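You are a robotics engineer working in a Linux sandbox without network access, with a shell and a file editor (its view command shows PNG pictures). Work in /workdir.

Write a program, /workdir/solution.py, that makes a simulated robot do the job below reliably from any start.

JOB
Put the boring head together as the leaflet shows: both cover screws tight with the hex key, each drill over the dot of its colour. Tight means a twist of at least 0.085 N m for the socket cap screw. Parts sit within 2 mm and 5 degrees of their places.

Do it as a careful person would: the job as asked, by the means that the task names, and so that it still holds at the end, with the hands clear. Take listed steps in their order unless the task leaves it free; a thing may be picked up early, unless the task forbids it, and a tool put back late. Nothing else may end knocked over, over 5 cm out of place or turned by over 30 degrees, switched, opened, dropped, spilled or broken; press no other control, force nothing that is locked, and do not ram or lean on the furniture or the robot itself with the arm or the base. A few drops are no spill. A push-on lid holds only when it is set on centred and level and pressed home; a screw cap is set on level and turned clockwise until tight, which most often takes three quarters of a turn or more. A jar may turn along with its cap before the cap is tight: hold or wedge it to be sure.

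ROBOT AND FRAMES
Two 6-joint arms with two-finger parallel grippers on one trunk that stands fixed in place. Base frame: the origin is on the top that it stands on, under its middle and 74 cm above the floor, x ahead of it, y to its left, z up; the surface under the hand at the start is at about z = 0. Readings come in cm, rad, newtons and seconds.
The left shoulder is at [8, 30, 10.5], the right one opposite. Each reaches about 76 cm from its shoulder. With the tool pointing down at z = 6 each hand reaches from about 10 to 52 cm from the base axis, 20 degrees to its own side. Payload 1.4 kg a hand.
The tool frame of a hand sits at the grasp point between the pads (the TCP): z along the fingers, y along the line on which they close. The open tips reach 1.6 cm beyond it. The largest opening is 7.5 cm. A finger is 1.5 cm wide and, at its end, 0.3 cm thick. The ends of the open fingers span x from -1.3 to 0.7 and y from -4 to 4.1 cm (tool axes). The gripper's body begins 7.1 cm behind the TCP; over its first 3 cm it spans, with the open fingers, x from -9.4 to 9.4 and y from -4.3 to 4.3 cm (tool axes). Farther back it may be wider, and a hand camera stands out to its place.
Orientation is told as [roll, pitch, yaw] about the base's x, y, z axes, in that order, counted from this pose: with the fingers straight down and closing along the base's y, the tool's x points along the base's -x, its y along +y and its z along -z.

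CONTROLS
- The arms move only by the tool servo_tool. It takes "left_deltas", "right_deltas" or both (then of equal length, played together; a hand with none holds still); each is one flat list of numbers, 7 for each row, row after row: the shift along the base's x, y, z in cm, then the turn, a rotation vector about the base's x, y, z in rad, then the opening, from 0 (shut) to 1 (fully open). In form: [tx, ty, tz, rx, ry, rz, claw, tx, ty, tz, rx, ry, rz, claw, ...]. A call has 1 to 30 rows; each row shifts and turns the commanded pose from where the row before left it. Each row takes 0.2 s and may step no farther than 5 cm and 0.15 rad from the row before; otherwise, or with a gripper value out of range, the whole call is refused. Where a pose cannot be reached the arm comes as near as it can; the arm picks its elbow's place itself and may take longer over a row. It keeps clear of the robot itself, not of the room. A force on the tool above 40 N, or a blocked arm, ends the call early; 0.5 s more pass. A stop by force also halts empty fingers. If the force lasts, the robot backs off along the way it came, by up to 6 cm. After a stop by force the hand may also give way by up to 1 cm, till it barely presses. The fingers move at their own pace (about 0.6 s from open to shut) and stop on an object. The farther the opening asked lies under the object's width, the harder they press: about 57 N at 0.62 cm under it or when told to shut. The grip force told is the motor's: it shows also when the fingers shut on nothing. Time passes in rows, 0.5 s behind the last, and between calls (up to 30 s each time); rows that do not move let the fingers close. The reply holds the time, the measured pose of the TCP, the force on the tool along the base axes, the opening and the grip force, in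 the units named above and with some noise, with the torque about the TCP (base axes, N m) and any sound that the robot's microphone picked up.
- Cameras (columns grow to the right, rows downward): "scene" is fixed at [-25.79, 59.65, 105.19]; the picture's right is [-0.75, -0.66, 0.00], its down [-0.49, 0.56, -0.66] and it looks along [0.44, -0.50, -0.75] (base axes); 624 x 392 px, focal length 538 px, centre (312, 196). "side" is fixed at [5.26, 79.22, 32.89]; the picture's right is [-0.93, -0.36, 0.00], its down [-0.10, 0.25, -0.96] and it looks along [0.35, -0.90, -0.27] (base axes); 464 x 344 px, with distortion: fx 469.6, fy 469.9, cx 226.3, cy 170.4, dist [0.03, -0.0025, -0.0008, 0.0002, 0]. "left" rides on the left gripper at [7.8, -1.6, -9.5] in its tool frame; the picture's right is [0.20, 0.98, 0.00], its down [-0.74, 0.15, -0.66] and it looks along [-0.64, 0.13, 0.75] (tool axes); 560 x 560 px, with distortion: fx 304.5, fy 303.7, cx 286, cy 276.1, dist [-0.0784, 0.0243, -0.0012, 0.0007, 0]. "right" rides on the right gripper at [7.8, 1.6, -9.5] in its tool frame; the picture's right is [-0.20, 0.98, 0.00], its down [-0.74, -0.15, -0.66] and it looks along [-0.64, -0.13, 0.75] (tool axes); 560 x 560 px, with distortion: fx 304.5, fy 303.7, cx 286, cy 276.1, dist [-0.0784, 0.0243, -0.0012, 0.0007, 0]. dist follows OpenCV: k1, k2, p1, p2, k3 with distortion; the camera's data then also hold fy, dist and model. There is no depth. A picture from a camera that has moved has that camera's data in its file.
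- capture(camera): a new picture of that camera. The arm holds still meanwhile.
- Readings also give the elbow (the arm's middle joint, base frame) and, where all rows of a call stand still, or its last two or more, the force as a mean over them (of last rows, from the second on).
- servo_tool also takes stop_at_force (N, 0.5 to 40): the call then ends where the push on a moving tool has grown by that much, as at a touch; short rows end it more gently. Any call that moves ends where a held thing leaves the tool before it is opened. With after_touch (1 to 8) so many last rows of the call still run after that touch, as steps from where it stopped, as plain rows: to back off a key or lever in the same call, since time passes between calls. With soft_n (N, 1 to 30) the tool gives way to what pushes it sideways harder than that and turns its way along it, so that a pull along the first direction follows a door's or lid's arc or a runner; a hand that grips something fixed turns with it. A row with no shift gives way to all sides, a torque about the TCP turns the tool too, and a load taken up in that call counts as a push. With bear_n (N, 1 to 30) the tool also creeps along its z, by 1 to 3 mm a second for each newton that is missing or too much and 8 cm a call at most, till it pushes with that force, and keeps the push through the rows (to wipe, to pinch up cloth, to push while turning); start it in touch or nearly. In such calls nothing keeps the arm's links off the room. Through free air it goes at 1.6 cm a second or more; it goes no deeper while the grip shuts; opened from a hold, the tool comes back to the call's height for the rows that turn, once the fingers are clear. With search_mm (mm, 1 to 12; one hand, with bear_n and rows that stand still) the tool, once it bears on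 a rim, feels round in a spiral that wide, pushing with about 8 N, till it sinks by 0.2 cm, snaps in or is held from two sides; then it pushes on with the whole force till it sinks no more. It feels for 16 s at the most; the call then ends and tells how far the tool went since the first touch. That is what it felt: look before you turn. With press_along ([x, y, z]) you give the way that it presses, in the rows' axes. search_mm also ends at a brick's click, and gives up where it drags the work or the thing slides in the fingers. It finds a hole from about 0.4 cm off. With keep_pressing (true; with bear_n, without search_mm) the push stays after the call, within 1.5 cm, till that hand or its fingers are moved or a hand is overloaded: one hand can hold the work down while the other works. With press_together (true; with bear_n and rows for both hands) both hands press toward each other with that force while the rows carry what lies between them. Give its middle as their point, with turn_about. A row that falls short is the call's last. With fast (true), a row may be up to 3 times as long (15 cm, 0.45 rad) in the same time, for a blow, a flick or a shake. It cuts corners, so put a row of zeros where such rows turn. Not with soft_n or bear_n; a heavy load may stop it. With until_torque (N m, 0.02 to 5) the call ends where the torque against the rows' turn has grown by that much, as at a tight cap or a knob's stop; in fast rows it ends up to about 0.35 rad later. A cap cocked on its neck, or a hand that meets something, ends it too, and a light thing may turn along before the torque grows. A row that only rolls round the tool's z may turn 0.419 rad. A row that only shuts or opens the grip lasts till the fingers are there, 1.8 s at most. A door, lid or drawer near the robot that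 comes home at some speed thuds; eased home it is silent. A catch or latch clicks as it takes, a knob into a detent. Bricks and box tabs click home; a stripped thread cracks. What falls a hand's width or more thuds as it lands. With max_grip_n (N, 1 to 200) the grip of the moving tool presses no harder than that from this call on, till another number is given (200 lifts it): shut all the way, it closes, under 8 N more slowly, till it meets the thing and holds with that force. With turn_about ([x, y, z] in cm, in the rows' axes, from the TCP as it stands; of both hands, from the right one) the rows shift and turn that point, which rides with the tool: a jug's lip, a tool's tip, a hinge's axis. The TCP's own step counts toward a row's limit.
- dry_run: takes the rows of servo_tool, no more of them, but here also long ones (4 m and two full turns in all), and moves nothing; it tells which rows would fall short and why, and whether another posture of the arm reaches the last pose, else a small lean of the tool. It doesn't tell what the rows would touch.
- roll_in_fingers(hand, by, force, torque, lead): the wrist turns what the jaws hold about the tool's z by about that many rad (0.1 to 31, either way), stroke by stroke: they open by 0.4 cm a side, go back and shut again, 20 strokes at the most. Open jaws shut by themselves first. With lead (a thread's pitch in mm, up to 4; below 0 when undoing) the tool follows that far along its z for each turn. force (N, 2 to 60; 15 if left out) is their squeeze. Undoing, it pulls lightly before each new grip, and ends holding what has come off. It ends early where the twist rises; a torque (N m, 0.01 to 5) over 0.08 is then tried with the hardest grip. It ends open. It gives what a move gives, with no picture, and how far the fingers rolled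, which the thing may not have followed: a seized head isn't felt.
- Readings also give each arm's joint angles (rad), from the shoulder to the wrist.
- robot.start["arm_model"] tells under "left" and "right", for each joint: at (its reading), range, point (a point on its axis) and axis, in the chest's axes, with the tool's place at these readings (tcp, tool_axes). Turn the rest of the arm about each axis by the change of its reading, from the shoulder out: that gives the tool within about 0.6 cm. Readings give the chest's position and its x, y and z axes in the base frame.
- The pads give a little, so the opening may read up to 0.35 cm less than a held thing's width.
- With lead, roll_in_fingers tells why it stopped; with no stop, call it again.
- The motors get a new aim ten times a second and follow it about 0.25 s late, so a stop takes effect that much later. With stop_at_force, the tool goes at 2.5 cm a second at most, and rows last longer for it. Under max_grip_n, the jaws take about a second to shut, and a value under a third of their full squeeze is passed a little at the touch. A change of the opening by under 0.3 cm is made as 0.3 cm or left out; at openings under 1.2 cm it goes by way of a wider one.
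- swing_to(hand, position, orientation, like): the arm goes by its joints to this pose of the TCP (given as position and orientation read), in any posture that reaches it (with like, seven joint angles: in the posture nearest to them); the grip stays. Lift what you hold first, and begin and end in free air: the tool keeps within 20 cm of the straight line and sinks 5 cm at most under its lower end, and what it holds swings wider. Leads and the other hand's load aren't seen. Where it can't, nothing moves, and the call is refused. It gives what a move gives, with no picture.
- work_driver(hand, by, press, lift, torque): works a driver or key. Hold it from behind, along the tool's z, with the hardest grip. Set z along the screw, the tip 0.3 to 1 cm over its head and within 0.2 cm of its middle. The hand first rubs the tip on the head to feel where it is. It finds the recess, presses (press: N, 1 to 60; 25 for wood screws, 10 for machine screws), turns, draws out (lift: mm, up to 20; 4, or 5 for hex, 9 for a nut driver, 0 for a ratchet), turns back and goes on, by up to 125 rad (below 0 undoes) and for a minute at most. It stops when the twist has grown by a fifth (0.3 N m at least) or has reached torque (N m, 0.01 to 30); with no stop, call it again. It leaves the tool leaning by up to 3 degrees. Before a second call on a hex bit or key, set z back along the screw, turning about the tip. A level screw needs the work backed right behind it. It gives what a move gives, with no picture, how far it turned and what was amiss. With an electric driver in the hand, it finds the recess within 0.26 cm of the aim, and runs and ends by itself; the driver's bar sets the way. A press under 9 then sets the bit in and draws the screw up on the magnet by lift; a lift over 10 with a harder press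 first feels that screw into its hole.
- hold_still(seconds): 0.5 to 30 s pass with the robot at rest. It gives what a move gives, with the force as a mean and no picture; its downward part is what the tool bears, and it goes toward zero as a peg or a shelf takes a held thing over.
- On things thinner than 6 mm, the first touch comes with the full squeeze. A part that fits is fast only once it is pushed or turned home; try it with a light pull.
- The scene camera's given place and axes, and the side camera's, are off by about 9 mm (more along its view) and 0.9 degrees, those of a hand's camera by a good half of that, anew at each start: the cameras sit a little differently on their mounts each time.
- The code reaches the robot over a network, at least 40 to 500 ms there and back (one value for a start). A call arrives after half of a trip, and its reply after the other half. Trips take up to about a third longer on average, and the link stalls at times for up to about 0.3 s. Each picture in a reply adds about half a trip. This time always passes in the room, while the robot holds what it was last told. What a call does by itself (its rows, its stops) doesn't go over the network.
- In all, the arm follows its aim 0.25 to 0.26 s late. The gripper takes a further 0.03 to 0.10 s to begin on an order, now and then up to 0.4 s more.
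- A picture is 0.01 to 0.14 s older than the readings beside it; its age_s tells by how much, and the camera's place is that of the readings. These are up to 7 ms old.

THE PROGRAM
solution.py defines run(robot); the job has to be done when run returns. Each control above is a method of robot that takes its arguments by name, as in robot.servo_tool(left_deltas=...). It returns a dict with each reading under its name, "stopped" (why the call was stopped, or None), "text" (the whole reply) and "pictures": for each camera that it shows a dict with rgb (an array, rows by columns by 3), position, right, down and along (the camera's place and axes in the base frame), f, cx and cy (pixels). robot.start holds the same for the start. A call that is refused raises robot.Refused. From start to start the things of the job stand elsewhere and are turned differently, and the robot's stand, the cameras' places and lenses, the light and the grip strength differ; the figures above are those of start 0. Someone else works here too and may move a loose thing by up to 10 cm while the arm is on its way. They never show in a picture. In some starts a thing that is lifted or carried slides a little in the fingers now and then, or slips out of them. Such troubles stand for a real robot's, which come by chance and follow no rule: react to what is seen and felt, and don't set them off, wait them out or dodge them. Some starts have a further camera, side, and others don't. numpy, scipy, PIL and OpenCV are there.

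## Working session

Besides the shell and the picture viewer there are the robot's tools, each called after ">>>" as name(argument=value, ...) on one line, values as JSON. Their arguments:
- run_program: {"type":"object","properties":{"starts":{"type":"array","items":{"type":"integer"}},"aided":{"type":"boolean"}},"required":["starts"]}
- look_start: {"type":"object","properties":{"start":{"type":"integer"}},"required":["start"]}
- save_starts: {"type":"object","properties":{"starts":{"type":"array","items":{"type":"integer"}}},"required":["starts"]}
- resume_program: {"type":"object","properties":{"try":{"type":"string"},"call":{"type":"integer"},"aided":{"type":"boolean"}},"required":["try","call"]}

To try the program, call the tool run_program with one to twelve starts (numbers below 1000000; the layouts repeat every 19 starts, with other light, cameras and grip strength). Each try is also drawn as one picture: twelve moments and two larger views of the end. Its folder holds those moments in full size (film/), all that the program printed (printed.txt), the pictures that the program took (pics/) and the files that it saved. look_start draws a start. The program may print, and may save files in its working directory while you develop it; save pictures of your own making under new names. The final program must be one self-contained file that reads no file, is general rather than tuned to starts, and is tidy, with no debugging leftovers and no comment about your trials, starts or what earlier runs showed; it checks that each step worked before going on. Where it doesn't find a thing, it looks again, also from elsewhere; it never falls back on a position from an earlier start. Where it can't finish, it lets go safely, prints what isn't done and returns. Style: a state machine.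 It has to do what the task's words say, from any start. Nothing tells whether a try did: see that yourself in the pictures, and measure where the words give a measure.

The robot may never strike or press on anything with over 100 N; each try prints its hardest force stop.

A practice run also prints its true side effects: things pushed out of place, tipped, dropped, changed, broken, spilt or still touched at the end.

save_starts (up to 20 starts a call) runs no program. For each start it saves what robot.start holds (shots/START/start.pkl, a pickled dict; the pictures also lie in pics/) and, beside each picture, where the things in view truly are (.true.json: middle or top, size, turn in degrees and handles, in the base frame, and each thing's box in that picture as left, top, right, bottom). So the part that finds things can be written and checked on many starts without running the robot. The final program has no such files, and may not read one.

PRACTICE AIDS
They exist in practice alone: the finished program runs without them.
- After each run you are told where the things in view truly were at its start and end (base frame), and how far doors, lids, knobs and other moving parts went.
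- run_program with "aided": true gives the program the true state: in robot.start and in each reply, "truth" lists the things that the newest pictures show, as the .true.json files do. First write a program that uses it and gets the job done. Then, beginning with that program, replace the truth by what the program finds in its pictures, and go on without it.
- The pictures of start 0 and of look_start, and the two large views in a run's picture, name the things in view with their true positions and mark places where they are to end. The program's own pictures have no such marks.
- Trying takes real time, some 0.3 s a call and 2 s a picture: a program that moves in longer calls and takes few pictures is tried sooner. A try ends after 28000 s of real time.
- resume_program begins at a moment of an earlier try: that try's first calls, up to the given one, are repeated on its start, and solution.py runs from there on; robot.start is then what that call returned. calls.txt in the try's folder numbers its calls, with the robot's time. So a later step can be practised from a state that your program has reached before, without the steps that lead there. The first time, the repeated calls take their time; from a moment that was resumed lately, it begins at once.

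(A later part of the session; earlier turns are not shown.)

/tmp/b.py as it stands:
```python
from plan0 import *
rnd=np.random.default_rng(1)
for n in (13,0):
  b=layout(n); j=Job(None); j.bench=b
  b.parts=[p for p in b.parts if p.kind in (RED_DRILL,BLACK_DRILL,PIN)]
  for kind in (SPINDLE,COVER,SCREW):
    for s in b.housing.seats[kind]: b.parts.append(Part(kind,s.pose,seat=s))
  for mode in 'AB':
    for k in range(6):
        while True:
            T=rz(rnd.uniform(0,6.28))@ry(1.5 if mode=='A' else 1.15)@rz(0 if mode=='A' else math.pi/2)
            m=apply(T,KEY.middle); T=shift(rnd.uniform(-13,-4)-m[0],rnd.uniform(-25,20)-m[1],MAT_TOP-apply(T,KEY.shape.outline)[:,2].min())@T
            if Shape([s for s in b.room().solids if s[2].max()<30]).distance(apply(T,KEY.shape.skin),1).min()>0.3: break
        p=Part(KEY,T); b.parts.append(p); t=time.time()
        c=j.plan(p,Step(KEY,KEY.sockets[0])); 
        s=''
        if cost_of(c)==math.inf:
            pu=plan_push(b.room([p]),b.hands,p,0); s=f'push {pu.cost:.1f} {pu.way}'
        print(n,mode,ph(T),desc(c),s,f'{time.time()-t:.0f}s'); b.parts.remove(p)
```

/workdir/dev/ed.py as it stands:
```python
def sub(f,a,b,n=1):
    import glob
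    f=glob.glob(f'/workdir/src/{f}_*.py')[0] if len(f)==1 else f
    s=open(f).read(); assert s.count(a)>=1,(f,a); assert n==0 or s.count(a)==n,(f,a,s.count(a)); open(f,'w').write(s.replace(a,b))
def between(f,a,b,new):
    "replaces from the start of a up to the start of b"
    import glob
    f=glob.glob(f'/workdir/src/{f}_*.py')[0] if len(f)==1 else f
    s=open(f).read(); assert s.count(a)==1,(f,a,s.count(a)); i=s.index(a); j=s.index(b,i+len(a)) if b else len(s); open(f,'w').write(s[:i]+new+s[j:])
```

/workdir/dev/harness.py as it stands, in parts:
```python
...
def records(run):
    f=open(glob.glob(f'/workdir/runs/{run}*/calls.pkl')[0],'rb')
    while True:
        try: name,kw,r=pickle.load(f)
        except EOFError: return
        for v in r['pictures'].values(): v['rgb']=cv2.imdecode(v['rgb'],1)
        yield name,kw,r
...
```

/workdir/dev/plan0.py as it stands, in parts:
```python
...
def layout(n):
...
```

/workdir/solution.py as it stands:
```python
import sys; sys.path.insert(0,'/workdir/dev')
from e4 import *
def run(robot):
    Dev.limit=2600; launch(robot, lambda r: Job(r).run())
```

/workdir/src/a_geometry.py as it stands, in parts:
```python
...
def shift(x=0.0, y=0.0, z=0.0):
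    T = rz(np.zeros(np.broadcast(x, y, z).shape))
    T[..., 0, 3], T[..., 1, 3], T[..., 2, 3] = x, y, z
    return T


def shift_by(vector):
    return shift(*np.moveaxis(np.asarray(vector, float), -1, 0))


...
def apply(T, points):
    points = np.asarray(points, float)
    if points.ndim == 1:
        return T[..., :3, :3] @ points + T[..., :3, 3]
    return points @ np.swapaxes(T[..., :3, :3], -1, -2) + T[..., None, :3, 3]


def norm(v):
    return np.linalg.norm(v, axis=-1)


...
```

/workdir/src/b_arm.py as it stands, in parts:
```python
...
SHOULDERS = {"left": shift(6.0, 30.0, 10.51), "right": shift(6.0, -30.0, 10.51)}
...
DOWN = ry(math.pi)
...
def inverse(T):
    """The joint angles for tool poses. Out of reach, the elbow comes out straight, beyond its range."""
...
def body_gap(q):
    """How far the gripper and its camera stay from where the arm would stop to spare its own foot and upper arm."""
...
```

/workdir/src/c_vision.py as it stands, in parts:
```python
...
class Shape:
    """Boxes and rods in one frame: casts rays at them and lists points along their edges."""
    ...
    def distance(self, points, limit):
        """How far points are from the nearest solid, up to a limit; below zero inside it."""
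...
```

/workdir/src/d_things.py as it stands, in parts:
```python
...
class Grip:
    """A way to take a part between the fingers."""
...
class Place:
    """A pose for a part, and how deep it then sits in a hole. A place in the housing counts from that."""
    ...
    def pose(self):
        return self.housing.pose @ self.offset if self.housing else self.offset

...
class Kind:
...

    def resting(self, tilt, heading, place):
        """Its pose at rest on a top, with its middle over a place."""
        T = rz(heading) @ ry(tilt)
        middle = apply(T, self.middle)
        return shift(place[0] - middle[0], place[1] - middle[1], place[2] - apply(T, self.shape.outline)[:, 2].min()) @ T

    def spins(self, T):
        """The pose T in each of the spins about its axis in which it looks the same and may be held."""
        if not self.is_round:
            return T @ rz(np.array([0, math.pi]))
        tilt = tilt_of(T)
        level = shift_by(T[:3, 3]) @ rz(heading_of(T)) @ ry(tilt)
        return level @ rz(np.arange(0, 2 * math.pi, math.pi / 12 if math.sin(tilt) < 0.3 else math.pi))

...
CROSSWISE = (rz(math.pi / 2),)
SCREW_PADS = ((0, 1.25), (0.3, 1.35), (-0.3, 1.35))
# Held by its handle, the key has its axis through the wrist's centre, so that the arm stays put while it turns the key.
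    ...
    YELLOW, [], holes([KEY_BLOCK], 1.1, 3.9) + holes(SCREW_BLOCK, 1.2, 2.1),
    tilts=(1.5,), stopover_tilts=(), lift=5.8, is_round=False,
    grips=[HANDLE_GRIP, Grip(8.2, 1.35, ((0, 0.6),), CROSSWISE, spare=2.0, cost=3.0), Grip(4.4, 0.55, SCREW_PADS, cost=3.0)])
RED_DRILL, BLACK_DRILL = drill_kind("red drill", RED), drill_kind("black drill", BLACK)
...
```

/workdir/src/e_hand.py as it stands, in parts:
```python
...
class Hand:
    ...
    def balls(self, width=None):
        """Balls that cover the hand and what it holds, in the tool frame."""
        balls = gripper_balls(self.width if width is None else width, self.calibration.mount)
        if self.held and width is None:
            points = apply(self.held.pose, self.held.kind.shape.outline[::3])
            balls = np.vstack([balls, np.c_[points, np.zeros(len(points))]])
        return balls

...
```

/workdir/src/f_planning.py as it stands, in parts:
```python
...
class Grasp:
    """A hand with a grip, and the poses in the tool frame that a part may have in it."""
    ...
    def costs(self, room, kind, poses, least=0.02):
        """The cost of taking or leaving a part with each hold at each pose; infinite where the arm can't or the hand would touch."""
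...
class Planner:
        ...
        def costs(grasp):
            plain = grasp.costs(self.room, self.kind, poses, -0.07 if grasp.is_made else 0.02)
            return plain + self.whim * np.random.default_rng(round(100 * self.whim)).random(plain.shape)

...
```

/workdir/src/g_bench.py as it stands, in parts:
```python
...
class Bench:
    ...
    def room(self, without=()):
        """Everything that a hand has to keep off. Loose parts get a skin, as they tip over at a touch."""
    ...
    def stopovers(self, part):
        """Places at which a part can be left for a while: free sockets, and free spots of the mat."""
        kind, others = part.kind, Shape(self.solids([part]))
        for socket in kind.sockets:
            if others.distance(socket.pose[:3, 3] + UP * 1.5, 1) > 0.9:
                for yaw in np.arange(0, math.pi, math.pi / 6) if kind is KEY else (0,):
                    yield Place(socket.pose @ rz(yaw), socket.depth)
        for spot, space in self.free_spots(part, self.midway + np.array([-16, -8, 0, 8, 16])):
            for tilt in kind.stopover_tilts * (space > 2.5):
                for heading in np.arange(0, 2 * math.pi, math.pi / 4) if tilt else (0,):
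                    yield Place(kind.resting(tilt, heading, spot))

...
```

```bash
cd /workdir/runs; for d in 02[0-9]_* 03*; do [ -f $d/log.txt ] && awk -v d=$d '/ TAKE$/{n++} /TROUBLE.*slipped/{s=s" "n":"$3":"$5":"$7$8} END{print d, "takes",n, s}' $d/log.txt; done | awk '$3>3' | cut -c1-200
```

```text
028_start1 takes 22 
028_start2 takes 26 
028_start4 takes 23 
028_start5 takes 8  4:130s:bring:spindleslipped
029_start38 takes 19 
029_start44 takes 14 
029_start45 takes 21 
029_start46 takes 24  1:88s:take:spindleslipped
029_start47 takes 6  2:176s:bring:spindleslipped
029_start48 takes 12 
029_start49 takes 9  9:439s:take:coverslipped
029_start50 takes 20 
030_start51 takes 19  5:224s:recover:spindleslipped
030_start52 takes 21 
030_start53 takes 21 
030_start54 takes 22 
030_start55 takes 22  4:236s:take:spindleslipped
030_start56 takes 14 
030_start57 takes 13 
030_start58 takes 22 
030_start59 takes 26  7:259s:recover:spindleslipped 21:1373s:bring:reddrill
032_start60 takes 22 
032_start61 takes 22 
032_start62 takes 22 
032_start70 takes 26 
032_start72 takes 22  1:81s:bring:spindleslipped
032_start75 takes 13 
032_start76 takes 20 
032_start77 takes 20 
032_start78 takes 20  2:97s:bring:spindleslipped 4:169s:bring:spindleslipped 15:602s:take:coverslipped
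```

```bash
cd /workdir/dev; cat > /tmp/c.py <<'EOF'
from e4 import *
from plan0 import layout
for n in (0,13):
 b=layout(n); b.parts=[]; room=b.room()
 for height in (4.2,4.7):
  g=Grip(height,0.55,((0.3,1.4),))
  for h in b.hands:
   G=Grasp(h,g,g.holds)
   for s in KEY.sockets[:2]:
    c=np.min([G.costs(room,KEY,KEY.spins(s.pose@rz(y))).min(1) for y in np.arange(0,3.1,0.25)],0)
    print(n,height,h.name,s.pose[:2,3],np.degrees(LEANS)[np.isfinite(c)])
  T=KEY.resting(1.5,1.57,(-9,-22,MAT_TOP)); a=G.costs(room,KEY,KEY.spins(T)).min(1); print('   take',np.degrees(LEANS)[np.isfinite(a)])
  self=Shape(KEY.shape.solids); B=h.balls(g.opening)
  print('   self',[(round(math.degrees(l)),round(float((self.distance(apply(inv(H),B[:,:3]),3)-B[:,3]).min()),2)) for l,H in zip(LEANS,g.holds) if 0.5<abs(l)<1.3])
EOF
PYTHONPATH=$PYTHONPATH:. python /tmp/c.py
```

```text
0 4.2 left [ 10.5 -27. ] []
0 4.2 left [-10.   1.] []
0 4.2 right [ 10.5 -27. ] []
0 4.2 right [-10.   1.] []
   take [-105.   -97.5  -90.   -82.5  -75.   -67.5  -60.   -52.5   67.5   75.    82.5   90.    97.5  105. ]
   self [(-68, -0.8), (-60, -0.8), (-53, -0.8), (-45, -0.8), (-38, -0.8), (-30, -0.8), (30, -0.8), (38, -0.8), (45, -0.9), (53, -0.8), (60, -0.8), (68, -0.8)]
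0 4.7 left [ 10.5 -27. ] []
0 4.7 left [-10.   1.] []
0 4.7 right [ 10.5 -27. ] []
0 4.7 right [-10.   1.] []
   take [-105.   -97.5  -90.   -82.5  -75.   -67.5  -60.    75.    82.5   90.    97.5  105. ]
   self [(-68, -0.8), (-60, -0.8), (-53, -0.8), (-45, -0.8), (-38, -0.8), (-30, -0.8), (30, -0.8), (38, -0.87), (45, -0.8), (53, -0.8), (60, -0.8), (68, -0.8)]
13 4.2 left [ 10.5 -27. ] []
13 4.2 left [-10.   1.] []
13 4.2 right [ 10.5 -27. ] []
13 4.2 right [-10.   1.] []
   take [-105.    67.5   75.    82.5   90.    97.5  105. ]
   self [(-68, -0.8), (-60, -0.8), (-53, -0.8), (-45, -0.8), (-38, -0.8), (-30, -0.8), (30, -0.8), (38, -0.8), (45, -0.9), (53, -0.8), (60, -0.8), (68, -0.8)]
13 4.7 left [ 10.5 -27. ] []
13 4.7 left [-10.   1.] []
13 4.7 right [ 10.5 -27. ] []
13 4.7 right [-10.   1.] []
   take [-105.    75.    82.5   90.    97.5  105. ]
   self [(-68, -0.8), (-60, -0.8), (-53, -0.8), (-45, -0.8), (-38, -0.8), (-30, -0.8), (30, -0.8), (38, -0.87), (45, -0.8), (53, -0.8), (60, -0.8), (68, -0.8)]
```

```bash
cd /workdir/dev; cat > /tmp/a.py <<'EOF'
from ed import *
sub('d','''    tilts=(1.5,), stopover_tilts=(), lift=5.8, is_round=False,
    grips=[HANDLE_GRIP, Grip(8.2, 1.35, ((0, 0.6),), CROSSWISE, spare=2.0, cost=3.0), Grip(4.4, 0.55, SCREW_PADS, cost=3.0)])''',
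'''    tilts=(1.5,), stopover_tilts=(1.15,), lift=5.8, is_round=False,
    grips=[HANDLE_GRIP, Grip(8.2, 1.35, ((0, 0.6),), CROSSWISE, spare=2.0, cost=3.0), Grip(8.2, 1.35, ((0, 1.0),), HANDLE_ENDS, spare=2.0, cost=3.0)])''')
sub('d','''SCREW_PADS = (''','''HANDLE_ENDS = [rx(side * math.pi / 2) @ ry(-side * math.pi / 2) @ rz(math.pi / 2) @ rx(0) @ shift(y=2.4) for side in (-1, 1)]
SCREW_PADS = (''')
sub('d','''    def resting(self, tilt, heading, place):
        """Its pose at rest on a top, with its middle over a place."""
        T = rz(heading) @ ry(tilt)''','''    def resting(self, tilt, heading, place, spin=0.0):
        """Its pose at rest on a top, with its middle over a place."""
        T = rz(heading) @ ry(tilt) @ rz(spin)''')
sub('g','''            for tilt in kind.stopover_tilts * (space > 2.5):
                for heading in np.arange(0, 2 * math.pi, math.pi / 4) if tilt else (0,):
                    yield Place(kind.resting(tilt, heading, spot))''','''            for tilt in kind.stopover_tilts * (space > (2.5 if kind.is_round else 5)):
                for heading in np.arange(0, 2 * math.pi, math.pi / 4) if tilt else (0,):
                    yield Place(kind.resting(tilt, heading, spot, math.pi / 2 * (kind is KEY)))     # on one end of its handle''')
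sub('d','HANDLE_ENDS = [rx(side * math.pi / 2) @ ry(-side * math.pi / 2) @ rz(math.pi / 2) @ rx(0) @ shift(y=2.4) for side in (-1, 1)]',
 'HANDLE_ENDS = [rz(a) @ ry(math.pi / 2) @ shift(y=y) for a in (math.pi / 2, -math.pi / 2) for y in (-2.4, 2.4)]     # for a key that lies flat')
EOF
PYTHONPATH=$PYTHONPATH:. python /tmp/a.py; sed -i "s/for mode in 'AB'/for mode in 'A'/" /tmp/b.py; PYTHONPATH=$PYTHONPATH:. python /tmp/b.py | cut -c1-220; python plan0.py 13 2 18 | grep -i -E "key|LAYOUT|STUCK" | cut -c1-220
```

```text
13 A [0.03 -18.19 1.17] t85.9 h-176 NONE push -5.5 [-1.85 -0.77  0.  ] 3s
13 A [-10.80 14.22 1.17] t85.9 h100 NONE push -4.2 [-0.77  1.85  0.  ] 2s
13 A [-6.91 15.26 1.17] t85.9 h-147 NONE push -3.9 [-2.31  0.96  0.  ] 2s
13 A [-13.89 9.30 1.17] t85.9 h69 NONE push -3.8 [-1.41 -1.41  0.  ] 2s
13 A [-12.26 -0.38 1.17] t85.9 h99 NONE push -2.1 [-2.47  2.47  0.  ] 3s
13 A [-14.62 16.07 1.17] t85.9 h-61 NONE push -3.9 [0. 3. 0.] 2s
0 A [-5.66 -19.93 1.17] t85.9 h123 NONE push -5.0 [-1.85 -0.77  0.  ] 2s
0 A [-15.30 -13.32 1.17] t85.9 h-2 NONE push -4.6 [-0.77 -1.85  0.  ] 2s
0 A [-14.70 7.35 1.17] t85.9 h26 NONE push -3.9 [-2.12  2.12  0.  ] 3s
0 A [-6.83 -17.37 1.17] t85.9 h-112 NONE push -5.3 [-0.77 -1.85  0.  ] 2s
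0 A [-6.61 -19.36 1.17] t85.9 h176 NONE push -4.7 [1.41 1.41 0.  ] 2s
0 A [-13.76 -10.72 1.17] t85.9 h-13 NONE push -4.2 [-2.47 -2.47  0.  ] 2s
LAYOUT 13 (32.5, 10) []
   23s screw : key [10.50 -27.00 1.10] t0.0 h0 r g8.2 lean-11 c0.3 @[-10.00 1.00 1.20] t0.0 h0
   26s key : key [-10.00 1.00 1.20] t0.0 h0 r g8.2 lean-11 c0.1 @[0.00 -11.20 4.00] t0.0 h0
   27s key : key [0.13 0.00 5.54] t168.5 h180 r g8.2 lean-11 c0.1 @[-10.00 1.00 1.20] t0.0 h0 > l g8.2 lean-11 c0.1 @[0.00 11.20 4.00] t0.0 h0
   27s key : key [-10.00 1.00 1.20] t0.0 h0 l g8.2 lean-11 c0.1 @[0.00 11.20 4.00] t0.0 h0
   27s red drill : key [0.13 0.00 5.54] t168.5 h180 l g8.2 lean-11 c0.0 @[-10.00 1.00 1.20] t0.0 h0
LAYOUT 2 (37.5, 5) []
   9s screw : key [10.50 -27.00 1.10] t0.0 h0 r g8.2 lean-11 c0.8 @[-10.00 1.00 1.20] t0.0 h0
   12s key : key [-10.00 1.00 1.20] t0.0 h0 r g8.2 lean-11 c0.1 @[0.00 -11.20 4.00] t0.0 h0
   13s key : key [0.13 0.00 5.54] t168.5 h180 r g8.2 lean-11 c0.1 @[-10.00 1.00 1.20] t0.0 h0 > l g8.2 lean-11 c0.1 @[0.00 11.20 4.00] t0.0 h0
   13s key : key [-10.00 1.00 1.20] t0.0 h0 l g8.2 lean-11 c0.1 @[0.00 11.20 4.00] t0.0 h0
   13s red drill : key [0.13 0.00 5.54] t168.5 h180 l g8.2 lean-11 c0.0 @[-10.00 1.00 1.20] t0.0 h0
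LAYOUT 18 (32.5, 5) ['screw', 'black drill']
   STUCK put the screw into its place at y = -11.2 cm in the head []
   STUCK put the screw into its place at y = 11.2 cm in the head []
   1s key : key [10.50 -27.00 1.10] t0.0 h0 r g8.2 lean-11 c0.3 @[0.00 -11.20 4.00] t0.0 h0
   2s key : key [0.13 0.00 5.54] t168.5 h180 r g8.2 lean-11 c0.1 @[-10.00 1.00 1.20] t0.0 h0 > l g8.2 lean-11 c0.1 @[0.00 11.20 4.00] t0.0 h0
   2s key : key [-10.00 1.00 1.20] t0.0 h0 l g8.2 lean-11 c0.1 @[0.00 11.20 4.00] t0.0 h0
   2s red drill : key [0.13 0.00 5.54] t168.5 h180 l g8.2 lean-11 c0.0 @[-10.00 1.00 1.20] t0.0 h0
   STUCK put the black drill into its place at y = -8.0 cm in the head []
```

```bash
cd /workdir/dev; cat > /tmp/c.py <<'EOF'
from e4 import *
from plan0 import layout
b=layout(0); b.parts=[]; room=b.room(); h=b.hands[1]
for pad in ((0,1.0),(0,1.3)):
 for t in range(4):
  g=Grip(8.2,1.35,(pad,),HANDLE_ENDS[t:t+1],spare=1.4); G=Grasp(h,g,g.holds)
  A=np.min([G.costs(room,KEY,KEY.spins(KEY.resting(1.5,hd,(-9,-15,MAT_TOP)))).min(1) for hd in np.arange(0,6.2,0.785)],0)
  B=np.min([G.costs(room,KEY,KEY.spins(KEY.resting(1.15,hd,(-9,-15,MAT_TOP),math.pi/2))).min(1) for hd in np.arange(0,6.2,0.785)],0)
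  print(pad,t,np.degrees(LEANS)[np.isfinite(A)],np.degrees(LEANS)[np.isfinite(B)])
EOF
PYTHONPATH=$PYTHONPATH:. python /tmp/c.py
```

```text
(0, 1.0) 0 [-15.   -7.5   0.    7.5] []
(0, 1.0) 1 [-15.   -7.5   0.    7.5] []
(0, 1.0) 2 [-15.   -7.5   0.    7.5] []
(0, 1.0) 3 [-15.   -7.5   0.    7.5] []
(0, 1.3) 0 [-22.5 -15.   -7.5   0.    7.5  15.   22.5  30.   37.5  45. ] [90.]
(0, 1.3) 1 [-30.  -22.5 -15.   -7.5   0.    7.5  15.   22.5  30.   37.5  45. ] [-90.]
(0, 1.3) 2 [-30.  -22.5 -15.   -7.5   0.    7.5  15.   22.5  30.   37.5  45. ] [-90.]
(0, 1.3) 3 [-22.5 -15.   -7.5   0.    7.5  15.   22.5  30.   37.5  45. ] [90.]
```

```bash
cd /workdir/dev; cat > /tmp/a.py <<'EOF'
from ed import *
sub('d','Grip(8.2, 1.35, ((0, 1.0),), HANDLE_ENDS, spare=2.0, cost=3.0)','Grip(8.2, 1.35, ((0, 1.3),), HANDLE_ENDS, spare=3.0, cost=3.0)')
sub('d','for y in (-2.4, 2.4)','for y in (-2.6, 2.6)')
EOF
PYTHONPATH=$PYTHONPATH:. python /tmp/a.py; sed -i 's/spare=1.4/spare=3.0/; s/((0,1.0),(0,1.3))/((0,1.3),)/' /tmp/c.py; PYTHONPATH=$PYTHONPATH:. python /tmp/c.py;  PYTHONPATH=$PYTHONPATH:. python /tmp/b.py | cut -c1-220
```

```text
(0, 1.3) 0 [-22.5 -15.   -7.5   0.    7.5  15.   22.5  30.   37.5  45. ] [ 37.5  45.   52.5  60.   67.5  75.   82.5  90.   97.5 105. ]
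(0, 1.3) 1 [-30.  -22.5 -15.   -7.5   0.    7.5  15.   22.5  30.   37.5  45. ] [-105.   -97.5  -90.   -82.5  -75.   -67.5  -60.   -52.5  -45.   -37.5  -30.   -22.5]
(0, 1.3) 2 [-30.  -22.5 -15.   -7.5   0.    7.5  15.   22.5  30.   37.5  45. ] [-105.   -97.5  -90.   -82.5  -75.   -67.5  -60.   -52.5  -45.   -37.5  -30.   -22.5]
(0, 1.3) 3 [-22.5 -15.   -7.5   0.    7.5  15.   22.5  30.   37.5  45. ] [ 37.5  45.   52.5  60.   67.5  75.   82.5  90.   97.5 105. ]
13 A [0.03 -18.19 1.17] t85.9 h-176 r g8.2 lean-22 c7.0 @[-10.07 16.50 1.13] t65.9 h-135 > r g8.2 lean30 c4.1 @[10.50 -27.00 1.10] t0.0 h0  4s
13 A [-10.80 14.22 1.17] t85.9 h100 l g8.2 lean-22 c7.3 @[-17.08 -16.40 1.13] t65.9 h-0 > r g8.2 lean-52 c4.5 @[10.50 -27.00 1.10] t0.0 h0  3s
13 A [-6.91 15.26 1.17] t85.9 h-147 r g8.2 lean-90 c6.9 @[-17.08 -26.40 1.13] t65.9 h-0 > r g8.2 lean-60 c4.7 @[10.50 -27.00 1.10] t0.0 h0  4s
13 A [-13.89 9.30 1.17] t85.9 h69 NONE push -3.8 [-1.41 -1.41  0.  ] 2s
13 A [-12.26 -0.38 1.17] t85.9 h99 r g8.2 lean-15 c5.8 @[-17.08 13.60 1.13] t65.9 h-0 > l g8.2 lean-52 c4.3 @[10.50 -27.00 1.10] t0.0 h0  4s
13 A [-14.62 16.07 1.17] t85.9 h-61 r g8.2 lean-97 c7.0 @[-12.97 -30.51 1.13] t65.9 h90 > r g8.2 lean-52 c4.4 @[10.50 -27.00 1.10] t0.0 h0  4s
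0 A [-5.66 -19.93 1.17] t85.9 h123 NONE push -5.0 [-1.85 -0.77  0.  ] 2s
0 A [-15.30 -13.32 1.17] t85.9 h-2 l g8.2 lean-82 c7.0 @[-12.97 24.71 1.13] t65.9 h-90 > r g8.2 lean15 c6.0 @[10.50 -27.00 1.10] t0.0 h0  4s
0 A [-14.70 7.35 1.17] t85.9 h26 l g8.2 lean-90 c6.2 @[-12.97 17.71 1.13] t65.9 h-90 > r g8.2 lean15 c6.0 @[10.50 -27.00 1.10] t0.0 h0  4s
0 A [-6.83 -17.37 1.17] t85.9 h-112 NONE push -5.3 [-0.77 -1.85  0.  ] 2s
0 A [-6.61 -19.36 1.17] t85.9 h176 r g8.2 lean-22 c5.7 @[-8.86 20.60 1.13] t65.9 h180 > r g8.2 lean23 c6.4 @[10.50 -27.00 1.10] t0.0 h0  4s
0 A [-13.76 -10.72 1.17] t85.9 h-13 r g8.2 lean-82 c6.2 @[-15.87 -19.30 1.13] t65.9 h45 > r g8.2 lean-60 c4.1 @[-10.00 5.50 1.20] t0.0 h0 > r g8.2 lean-11 c0.9 @[10.50 -27.00 1.10] t0.0 h0  4s
```

```bash
cd /workdir/runs; sed -n 693,702p 032_start75/log.txt | cut -c1-330; grep -l "would meet" 0*/log.txt; grep -h "would meet" 02*/log.txt 030*/log.txt | head -5 | cut -c1-260; sed -n 1,50p ../src/b_arm.py
```

```text
#1357 p224 1628s   push key[-20.4 -25.8   1. ]t88 left [-22.08 -25.81 2.37] t154.2 h-45 [5.08 2.1  0.  ] -2.470604487437667
#1357 p224 1628s NUDGE
#1360 p224 1633s   !! servo_tool None ['left hand out of reach, approached as far as the arm can: row 1 (row 1: the arm would meet the other arm; short by 2.7 cm and 0.07 rad)']
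#1362 p225 1634s   !! servo_tool None ['left hand out of reach, approached as far as the arm can: row 1 (row 1: the arm would meet the other arm; short by 1.5 cm and 0.035 rad)']
#1363 p225 1635s   !! servo_tool None ['left hand out of reach, approached as far as the arm can: row 1 (row 1: the arm would meet the other arm; short by 1.2 cm and 0.017 rad)']
#1364 p225 1636s   !! servo_tool None ['left hand out of reach, approached as far as the arm can: row 1 (row 1: the arm would meet the other arm; short by 0.9 cm and 0.0 rad)']
#1365 p225 1637s   !! servo_tool None ['left hand out of reach, approached as far as the arm can: row 1 (row 1: the arm would meet the other arm; short by 1.2 cm and 0.017 rad)']
#1366 p225 1638s   !! servo_tool None ['left hand out of reach, approached as far as the arm can: row 1 (row 1: the arm would meet the other arm; short by 1.8 cm and 0.017 rad)']
#1367 p225 1639s   !! servo_tool None ['left hand out of reach, approached as far as the arm can: row 2 (row 2: the arm would meet the other arm; short by 0.4 cm and 0.0 rad)']
#1373 p226 1646s SEARCH
030_start51/log.txt
032_start75/log.txt
#58 p15 104s   !! servo_tool None ["left hand out of reach, approached as far as the arm can: row 2 (row 2: the arm would meet the robot's body; short by 0.6 cm and 0.0 rad)"]
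#60 p16 106s   !! servo_tool None ["left hand out of reach, approached as far as the arm can: row 1 (row 1: the arm would meet the robot's body; short by 0.6 cm and 0.017 rad)"]
#62 p16 109s   !! servo_tool None ["left hand out of reach, approached as far as the arm can: row 1 (row 1: the arm would meet the robot's body; short by 0.3 cm and 0.0 rad)"]
#590 p121 906s   !! servo_tool None ["left hand out of reach, approached as far as the arm can: row 1 (row 1: the arm would meet the robot's body; short by 1.4 cm and 0.035 rad)"]
#592 p122 909s   !! servo_tool None ["left hand out of reach, approached as far as the arm can: row 1 (row 1: the arm would meet the robot's body; short by 1.8 cm and 0.035 rad)"]
# ---------------------------------------------------------------------------
# The arms: kinematics in the frame of the first joint, and their errors
# ---------------------------------------------------------------------------

SHOULDERS = {"left": shift(6.0, 30.0, 10.51), "right": shift(6.0, -30.0, 10.51)}
SHOULDER_OFFSET, UPPER_ARM, FOREARM, FOREARM_BEND, WRIST_LINK = 2.0, 26.4, 25.23, 0.24, 7.4
WRIST_IN_TOOL = np.array([-4.4, 0.0, -16.62])
JOINTS_LOW = np.array([-2.5, -1.536, 0.45, -1.536, -1.536, -2.059])
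JOINTS_HIGH = np.array([2.5, 2.059, 3.054, 1.536, 1.536, 2.059])
DOWN = ry(math.pi)


def wrist_frame(q):
    upper = q[..., 1]
    fore = upper + q[..., 2] - FOREARM_BEND
    pitch = upper + q[..., 2] + q[..., 3] - math.pi
    out = SHOULDER_OFFSET + UPPER_ARM * np.sin(upper) + FOREARM * np.sin(fore) - WRIST_LINK * np.sin(pitch)
    up = UPPER_ARM * np.cos(upper) + FOREARM * np.cos(fore) - WRIST_LINK * np.cos(pitch)
    return rz(q[..., 0]) @ shift(out, 0, up) @ ry(pitch)


def forward(q):
    return wrist_frame(q) @ rx(q[..., 4]) @ rz(q[..., 5]) @ DOWN @ shift_by(-WRIST_IN_TOOL)


def inverse(T):
    """The joint angles for tool poses. Out of reach, the elbow comes out straight, beyond its range."""
    wrist = apply(T, WRIST_IN_TOOL)
    azimuth = np.arctan2(wrist[..., 1], wrist[..., 0])
    M = rz(-azimuth) @ T @ DOWN
    pitch = np.arctan2(M[..., 0, 2], M[..., 2, 2])
    out = norm(wrist[..., :2]) - SHOULDER_OFFSET + WRIST_LINK * np.sin(pitch)
    up = wrist[..., 2] + WRIST_LINK * np.cos(pitch)
    elbow = np.arccos(np.clip((out ** 2 + up ** 2 - UPPER_ARM ** 2 - FOREARM ** 2) / (2 * UPPER_ARM * FOREARM), -1, 1))
    upper = np.arctan2(out, up) - np.arctan2(FOREARM * np.sin(elbow), UPPER_ARM + FOREARM * np.cos(elbow))
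    elbow = elbow + FOREARM_BEND
    return np.stack([azimuth, upper, elbow, pitch + math.pi - upper - elbow,
                     -np.arcsin(np.clip(M[..., 1, 2], -1, 1)), np.arctan2(M[..., 1, 0], M[..., 1, 1])], -1)


def body_gap(q):
    """How far the gripper and its camera stay from where the arm would stop to spare its own foot and upper arm."""
    points = apply(forward(q), [(-2.8, 0, -4.6), (7.9, 0, -11.5)])
    to_foot = norm(points - points[..., 2:].clip(-10.5, -4.6) * UP) - (14.0, 7.6)
    points = apply(ry(-q[..., 1]) @ shift(-SHOULDER_OFFSET) @ rz(-q[..., 0]), points)
    to_arm = norm(points - points[..., 2:].clip(-2.4, UPPER_ARM) * UP) - (9.6, 6.7)
    return np.minimum(to_foot, to_arm).min(-1)


def joint_margin(q):
```

```bash
cd /workdir/dev; sed -n 50,58p ../src/b_arm.py; cat > /tmp/a.py <<'EOF'
from ed import *
sub('b','''to spare its own foot and upper arm."""''','''to spare its own foot, its upper arm and the other arm."""''')
sub('b','''    points = apply(ry(-q[..., 1])''','''    to_other = norm(abs(points[..., :2]) - abs(SHOULDERS["left"] - SHOULDERS["right"])[:2, 3]) - 19.0
    points = apply(ry(-q[..., 1])''')
sub('b','return np.minimum(to_foot, to_arm).min(-1)','return np.min([to_foot, to_other, to_arm], 0).min(-1)')
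EOF
PYTHONPATH=$PYTHONPATH:. python /tmp/a.py; cat > /tmp/c.py <<'EOF'
from harness import *
for i,(n,k,r) in enumerate(records('032_start75')):
    if i in (1360,1363,1366,1370):
        roll,pitch,yaw=r['left_orientation']; T=inv(SHOULDERS['left'])@shift_by(r['left_position'])@rz(yaw)@ry(pitch)@rx(roll)@DOWN
        print(i,r['left_position'],body_gap(inverse(T)),r['right_elbow'])
    if i>1370: break
EOF
PYTHONPATH=$PYTHONPATH:. python /tmp/c.py; cat > /workdir/dev/build.py <<'EOF'
import glob
HEAD='''"""Puts the boring head together: spindles, cover, screws (tightened with the hex key), drills and index pin.

The hand cameras measure everything against a model of the kit, which also calibrates the soft arms as they work.
A state machine (Job) picks the next open step of the leaflet from what the pictures show, carries the part there,
puts it in by touch, and counts the step as done only when a picture shows the part in its place.
"""

'''
s=HEAD+''.join(open(f).read().rstrip('\n')+'\n\n\n' for f in sorted(glob.glob('/workdir/src/[a-y]_*.py'))).rstrip('\n')+'\n'
open('/workdir/solution.py','w').write(s); compile(s,'solution.py','exec'); print(len(s.split('\n')),'lines')
EOF
```

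```text
def joint_margin(q):
    """About how far, in rad, the arm is from the end of its reach."""
    return np.minimum(np.minimum(q - JOINTS_LOW, JOINTS_HIGH - q).min(-1), 0.03 + body_gap(q) / 20)


class Calibration:
    """Where a tool truly is in the kit's frame for the joint angles read, learnt from the pictures of its camera."""

    BASE, TOOL, OFFSET, GAIN, SAG, PLAY = (slice(6 * k, 6 * k + 6) for k in range(6))
1360 [11.69, -20.94, 8.04] -8.226683898951306 [5.61, -29.19, 36.7]
1363 [11.69, -20.95, 8.05] -8.234907075778366 [5.61, -29.19, 36.7]
1366 [11.48, -21.08, 7.42] -8.454555677482475 [5.61, -29.19, 36.7]
1370 [17.02, -19.04, 7.0] -3.313585743292304 [5.61, -29.19, 36.7]
```

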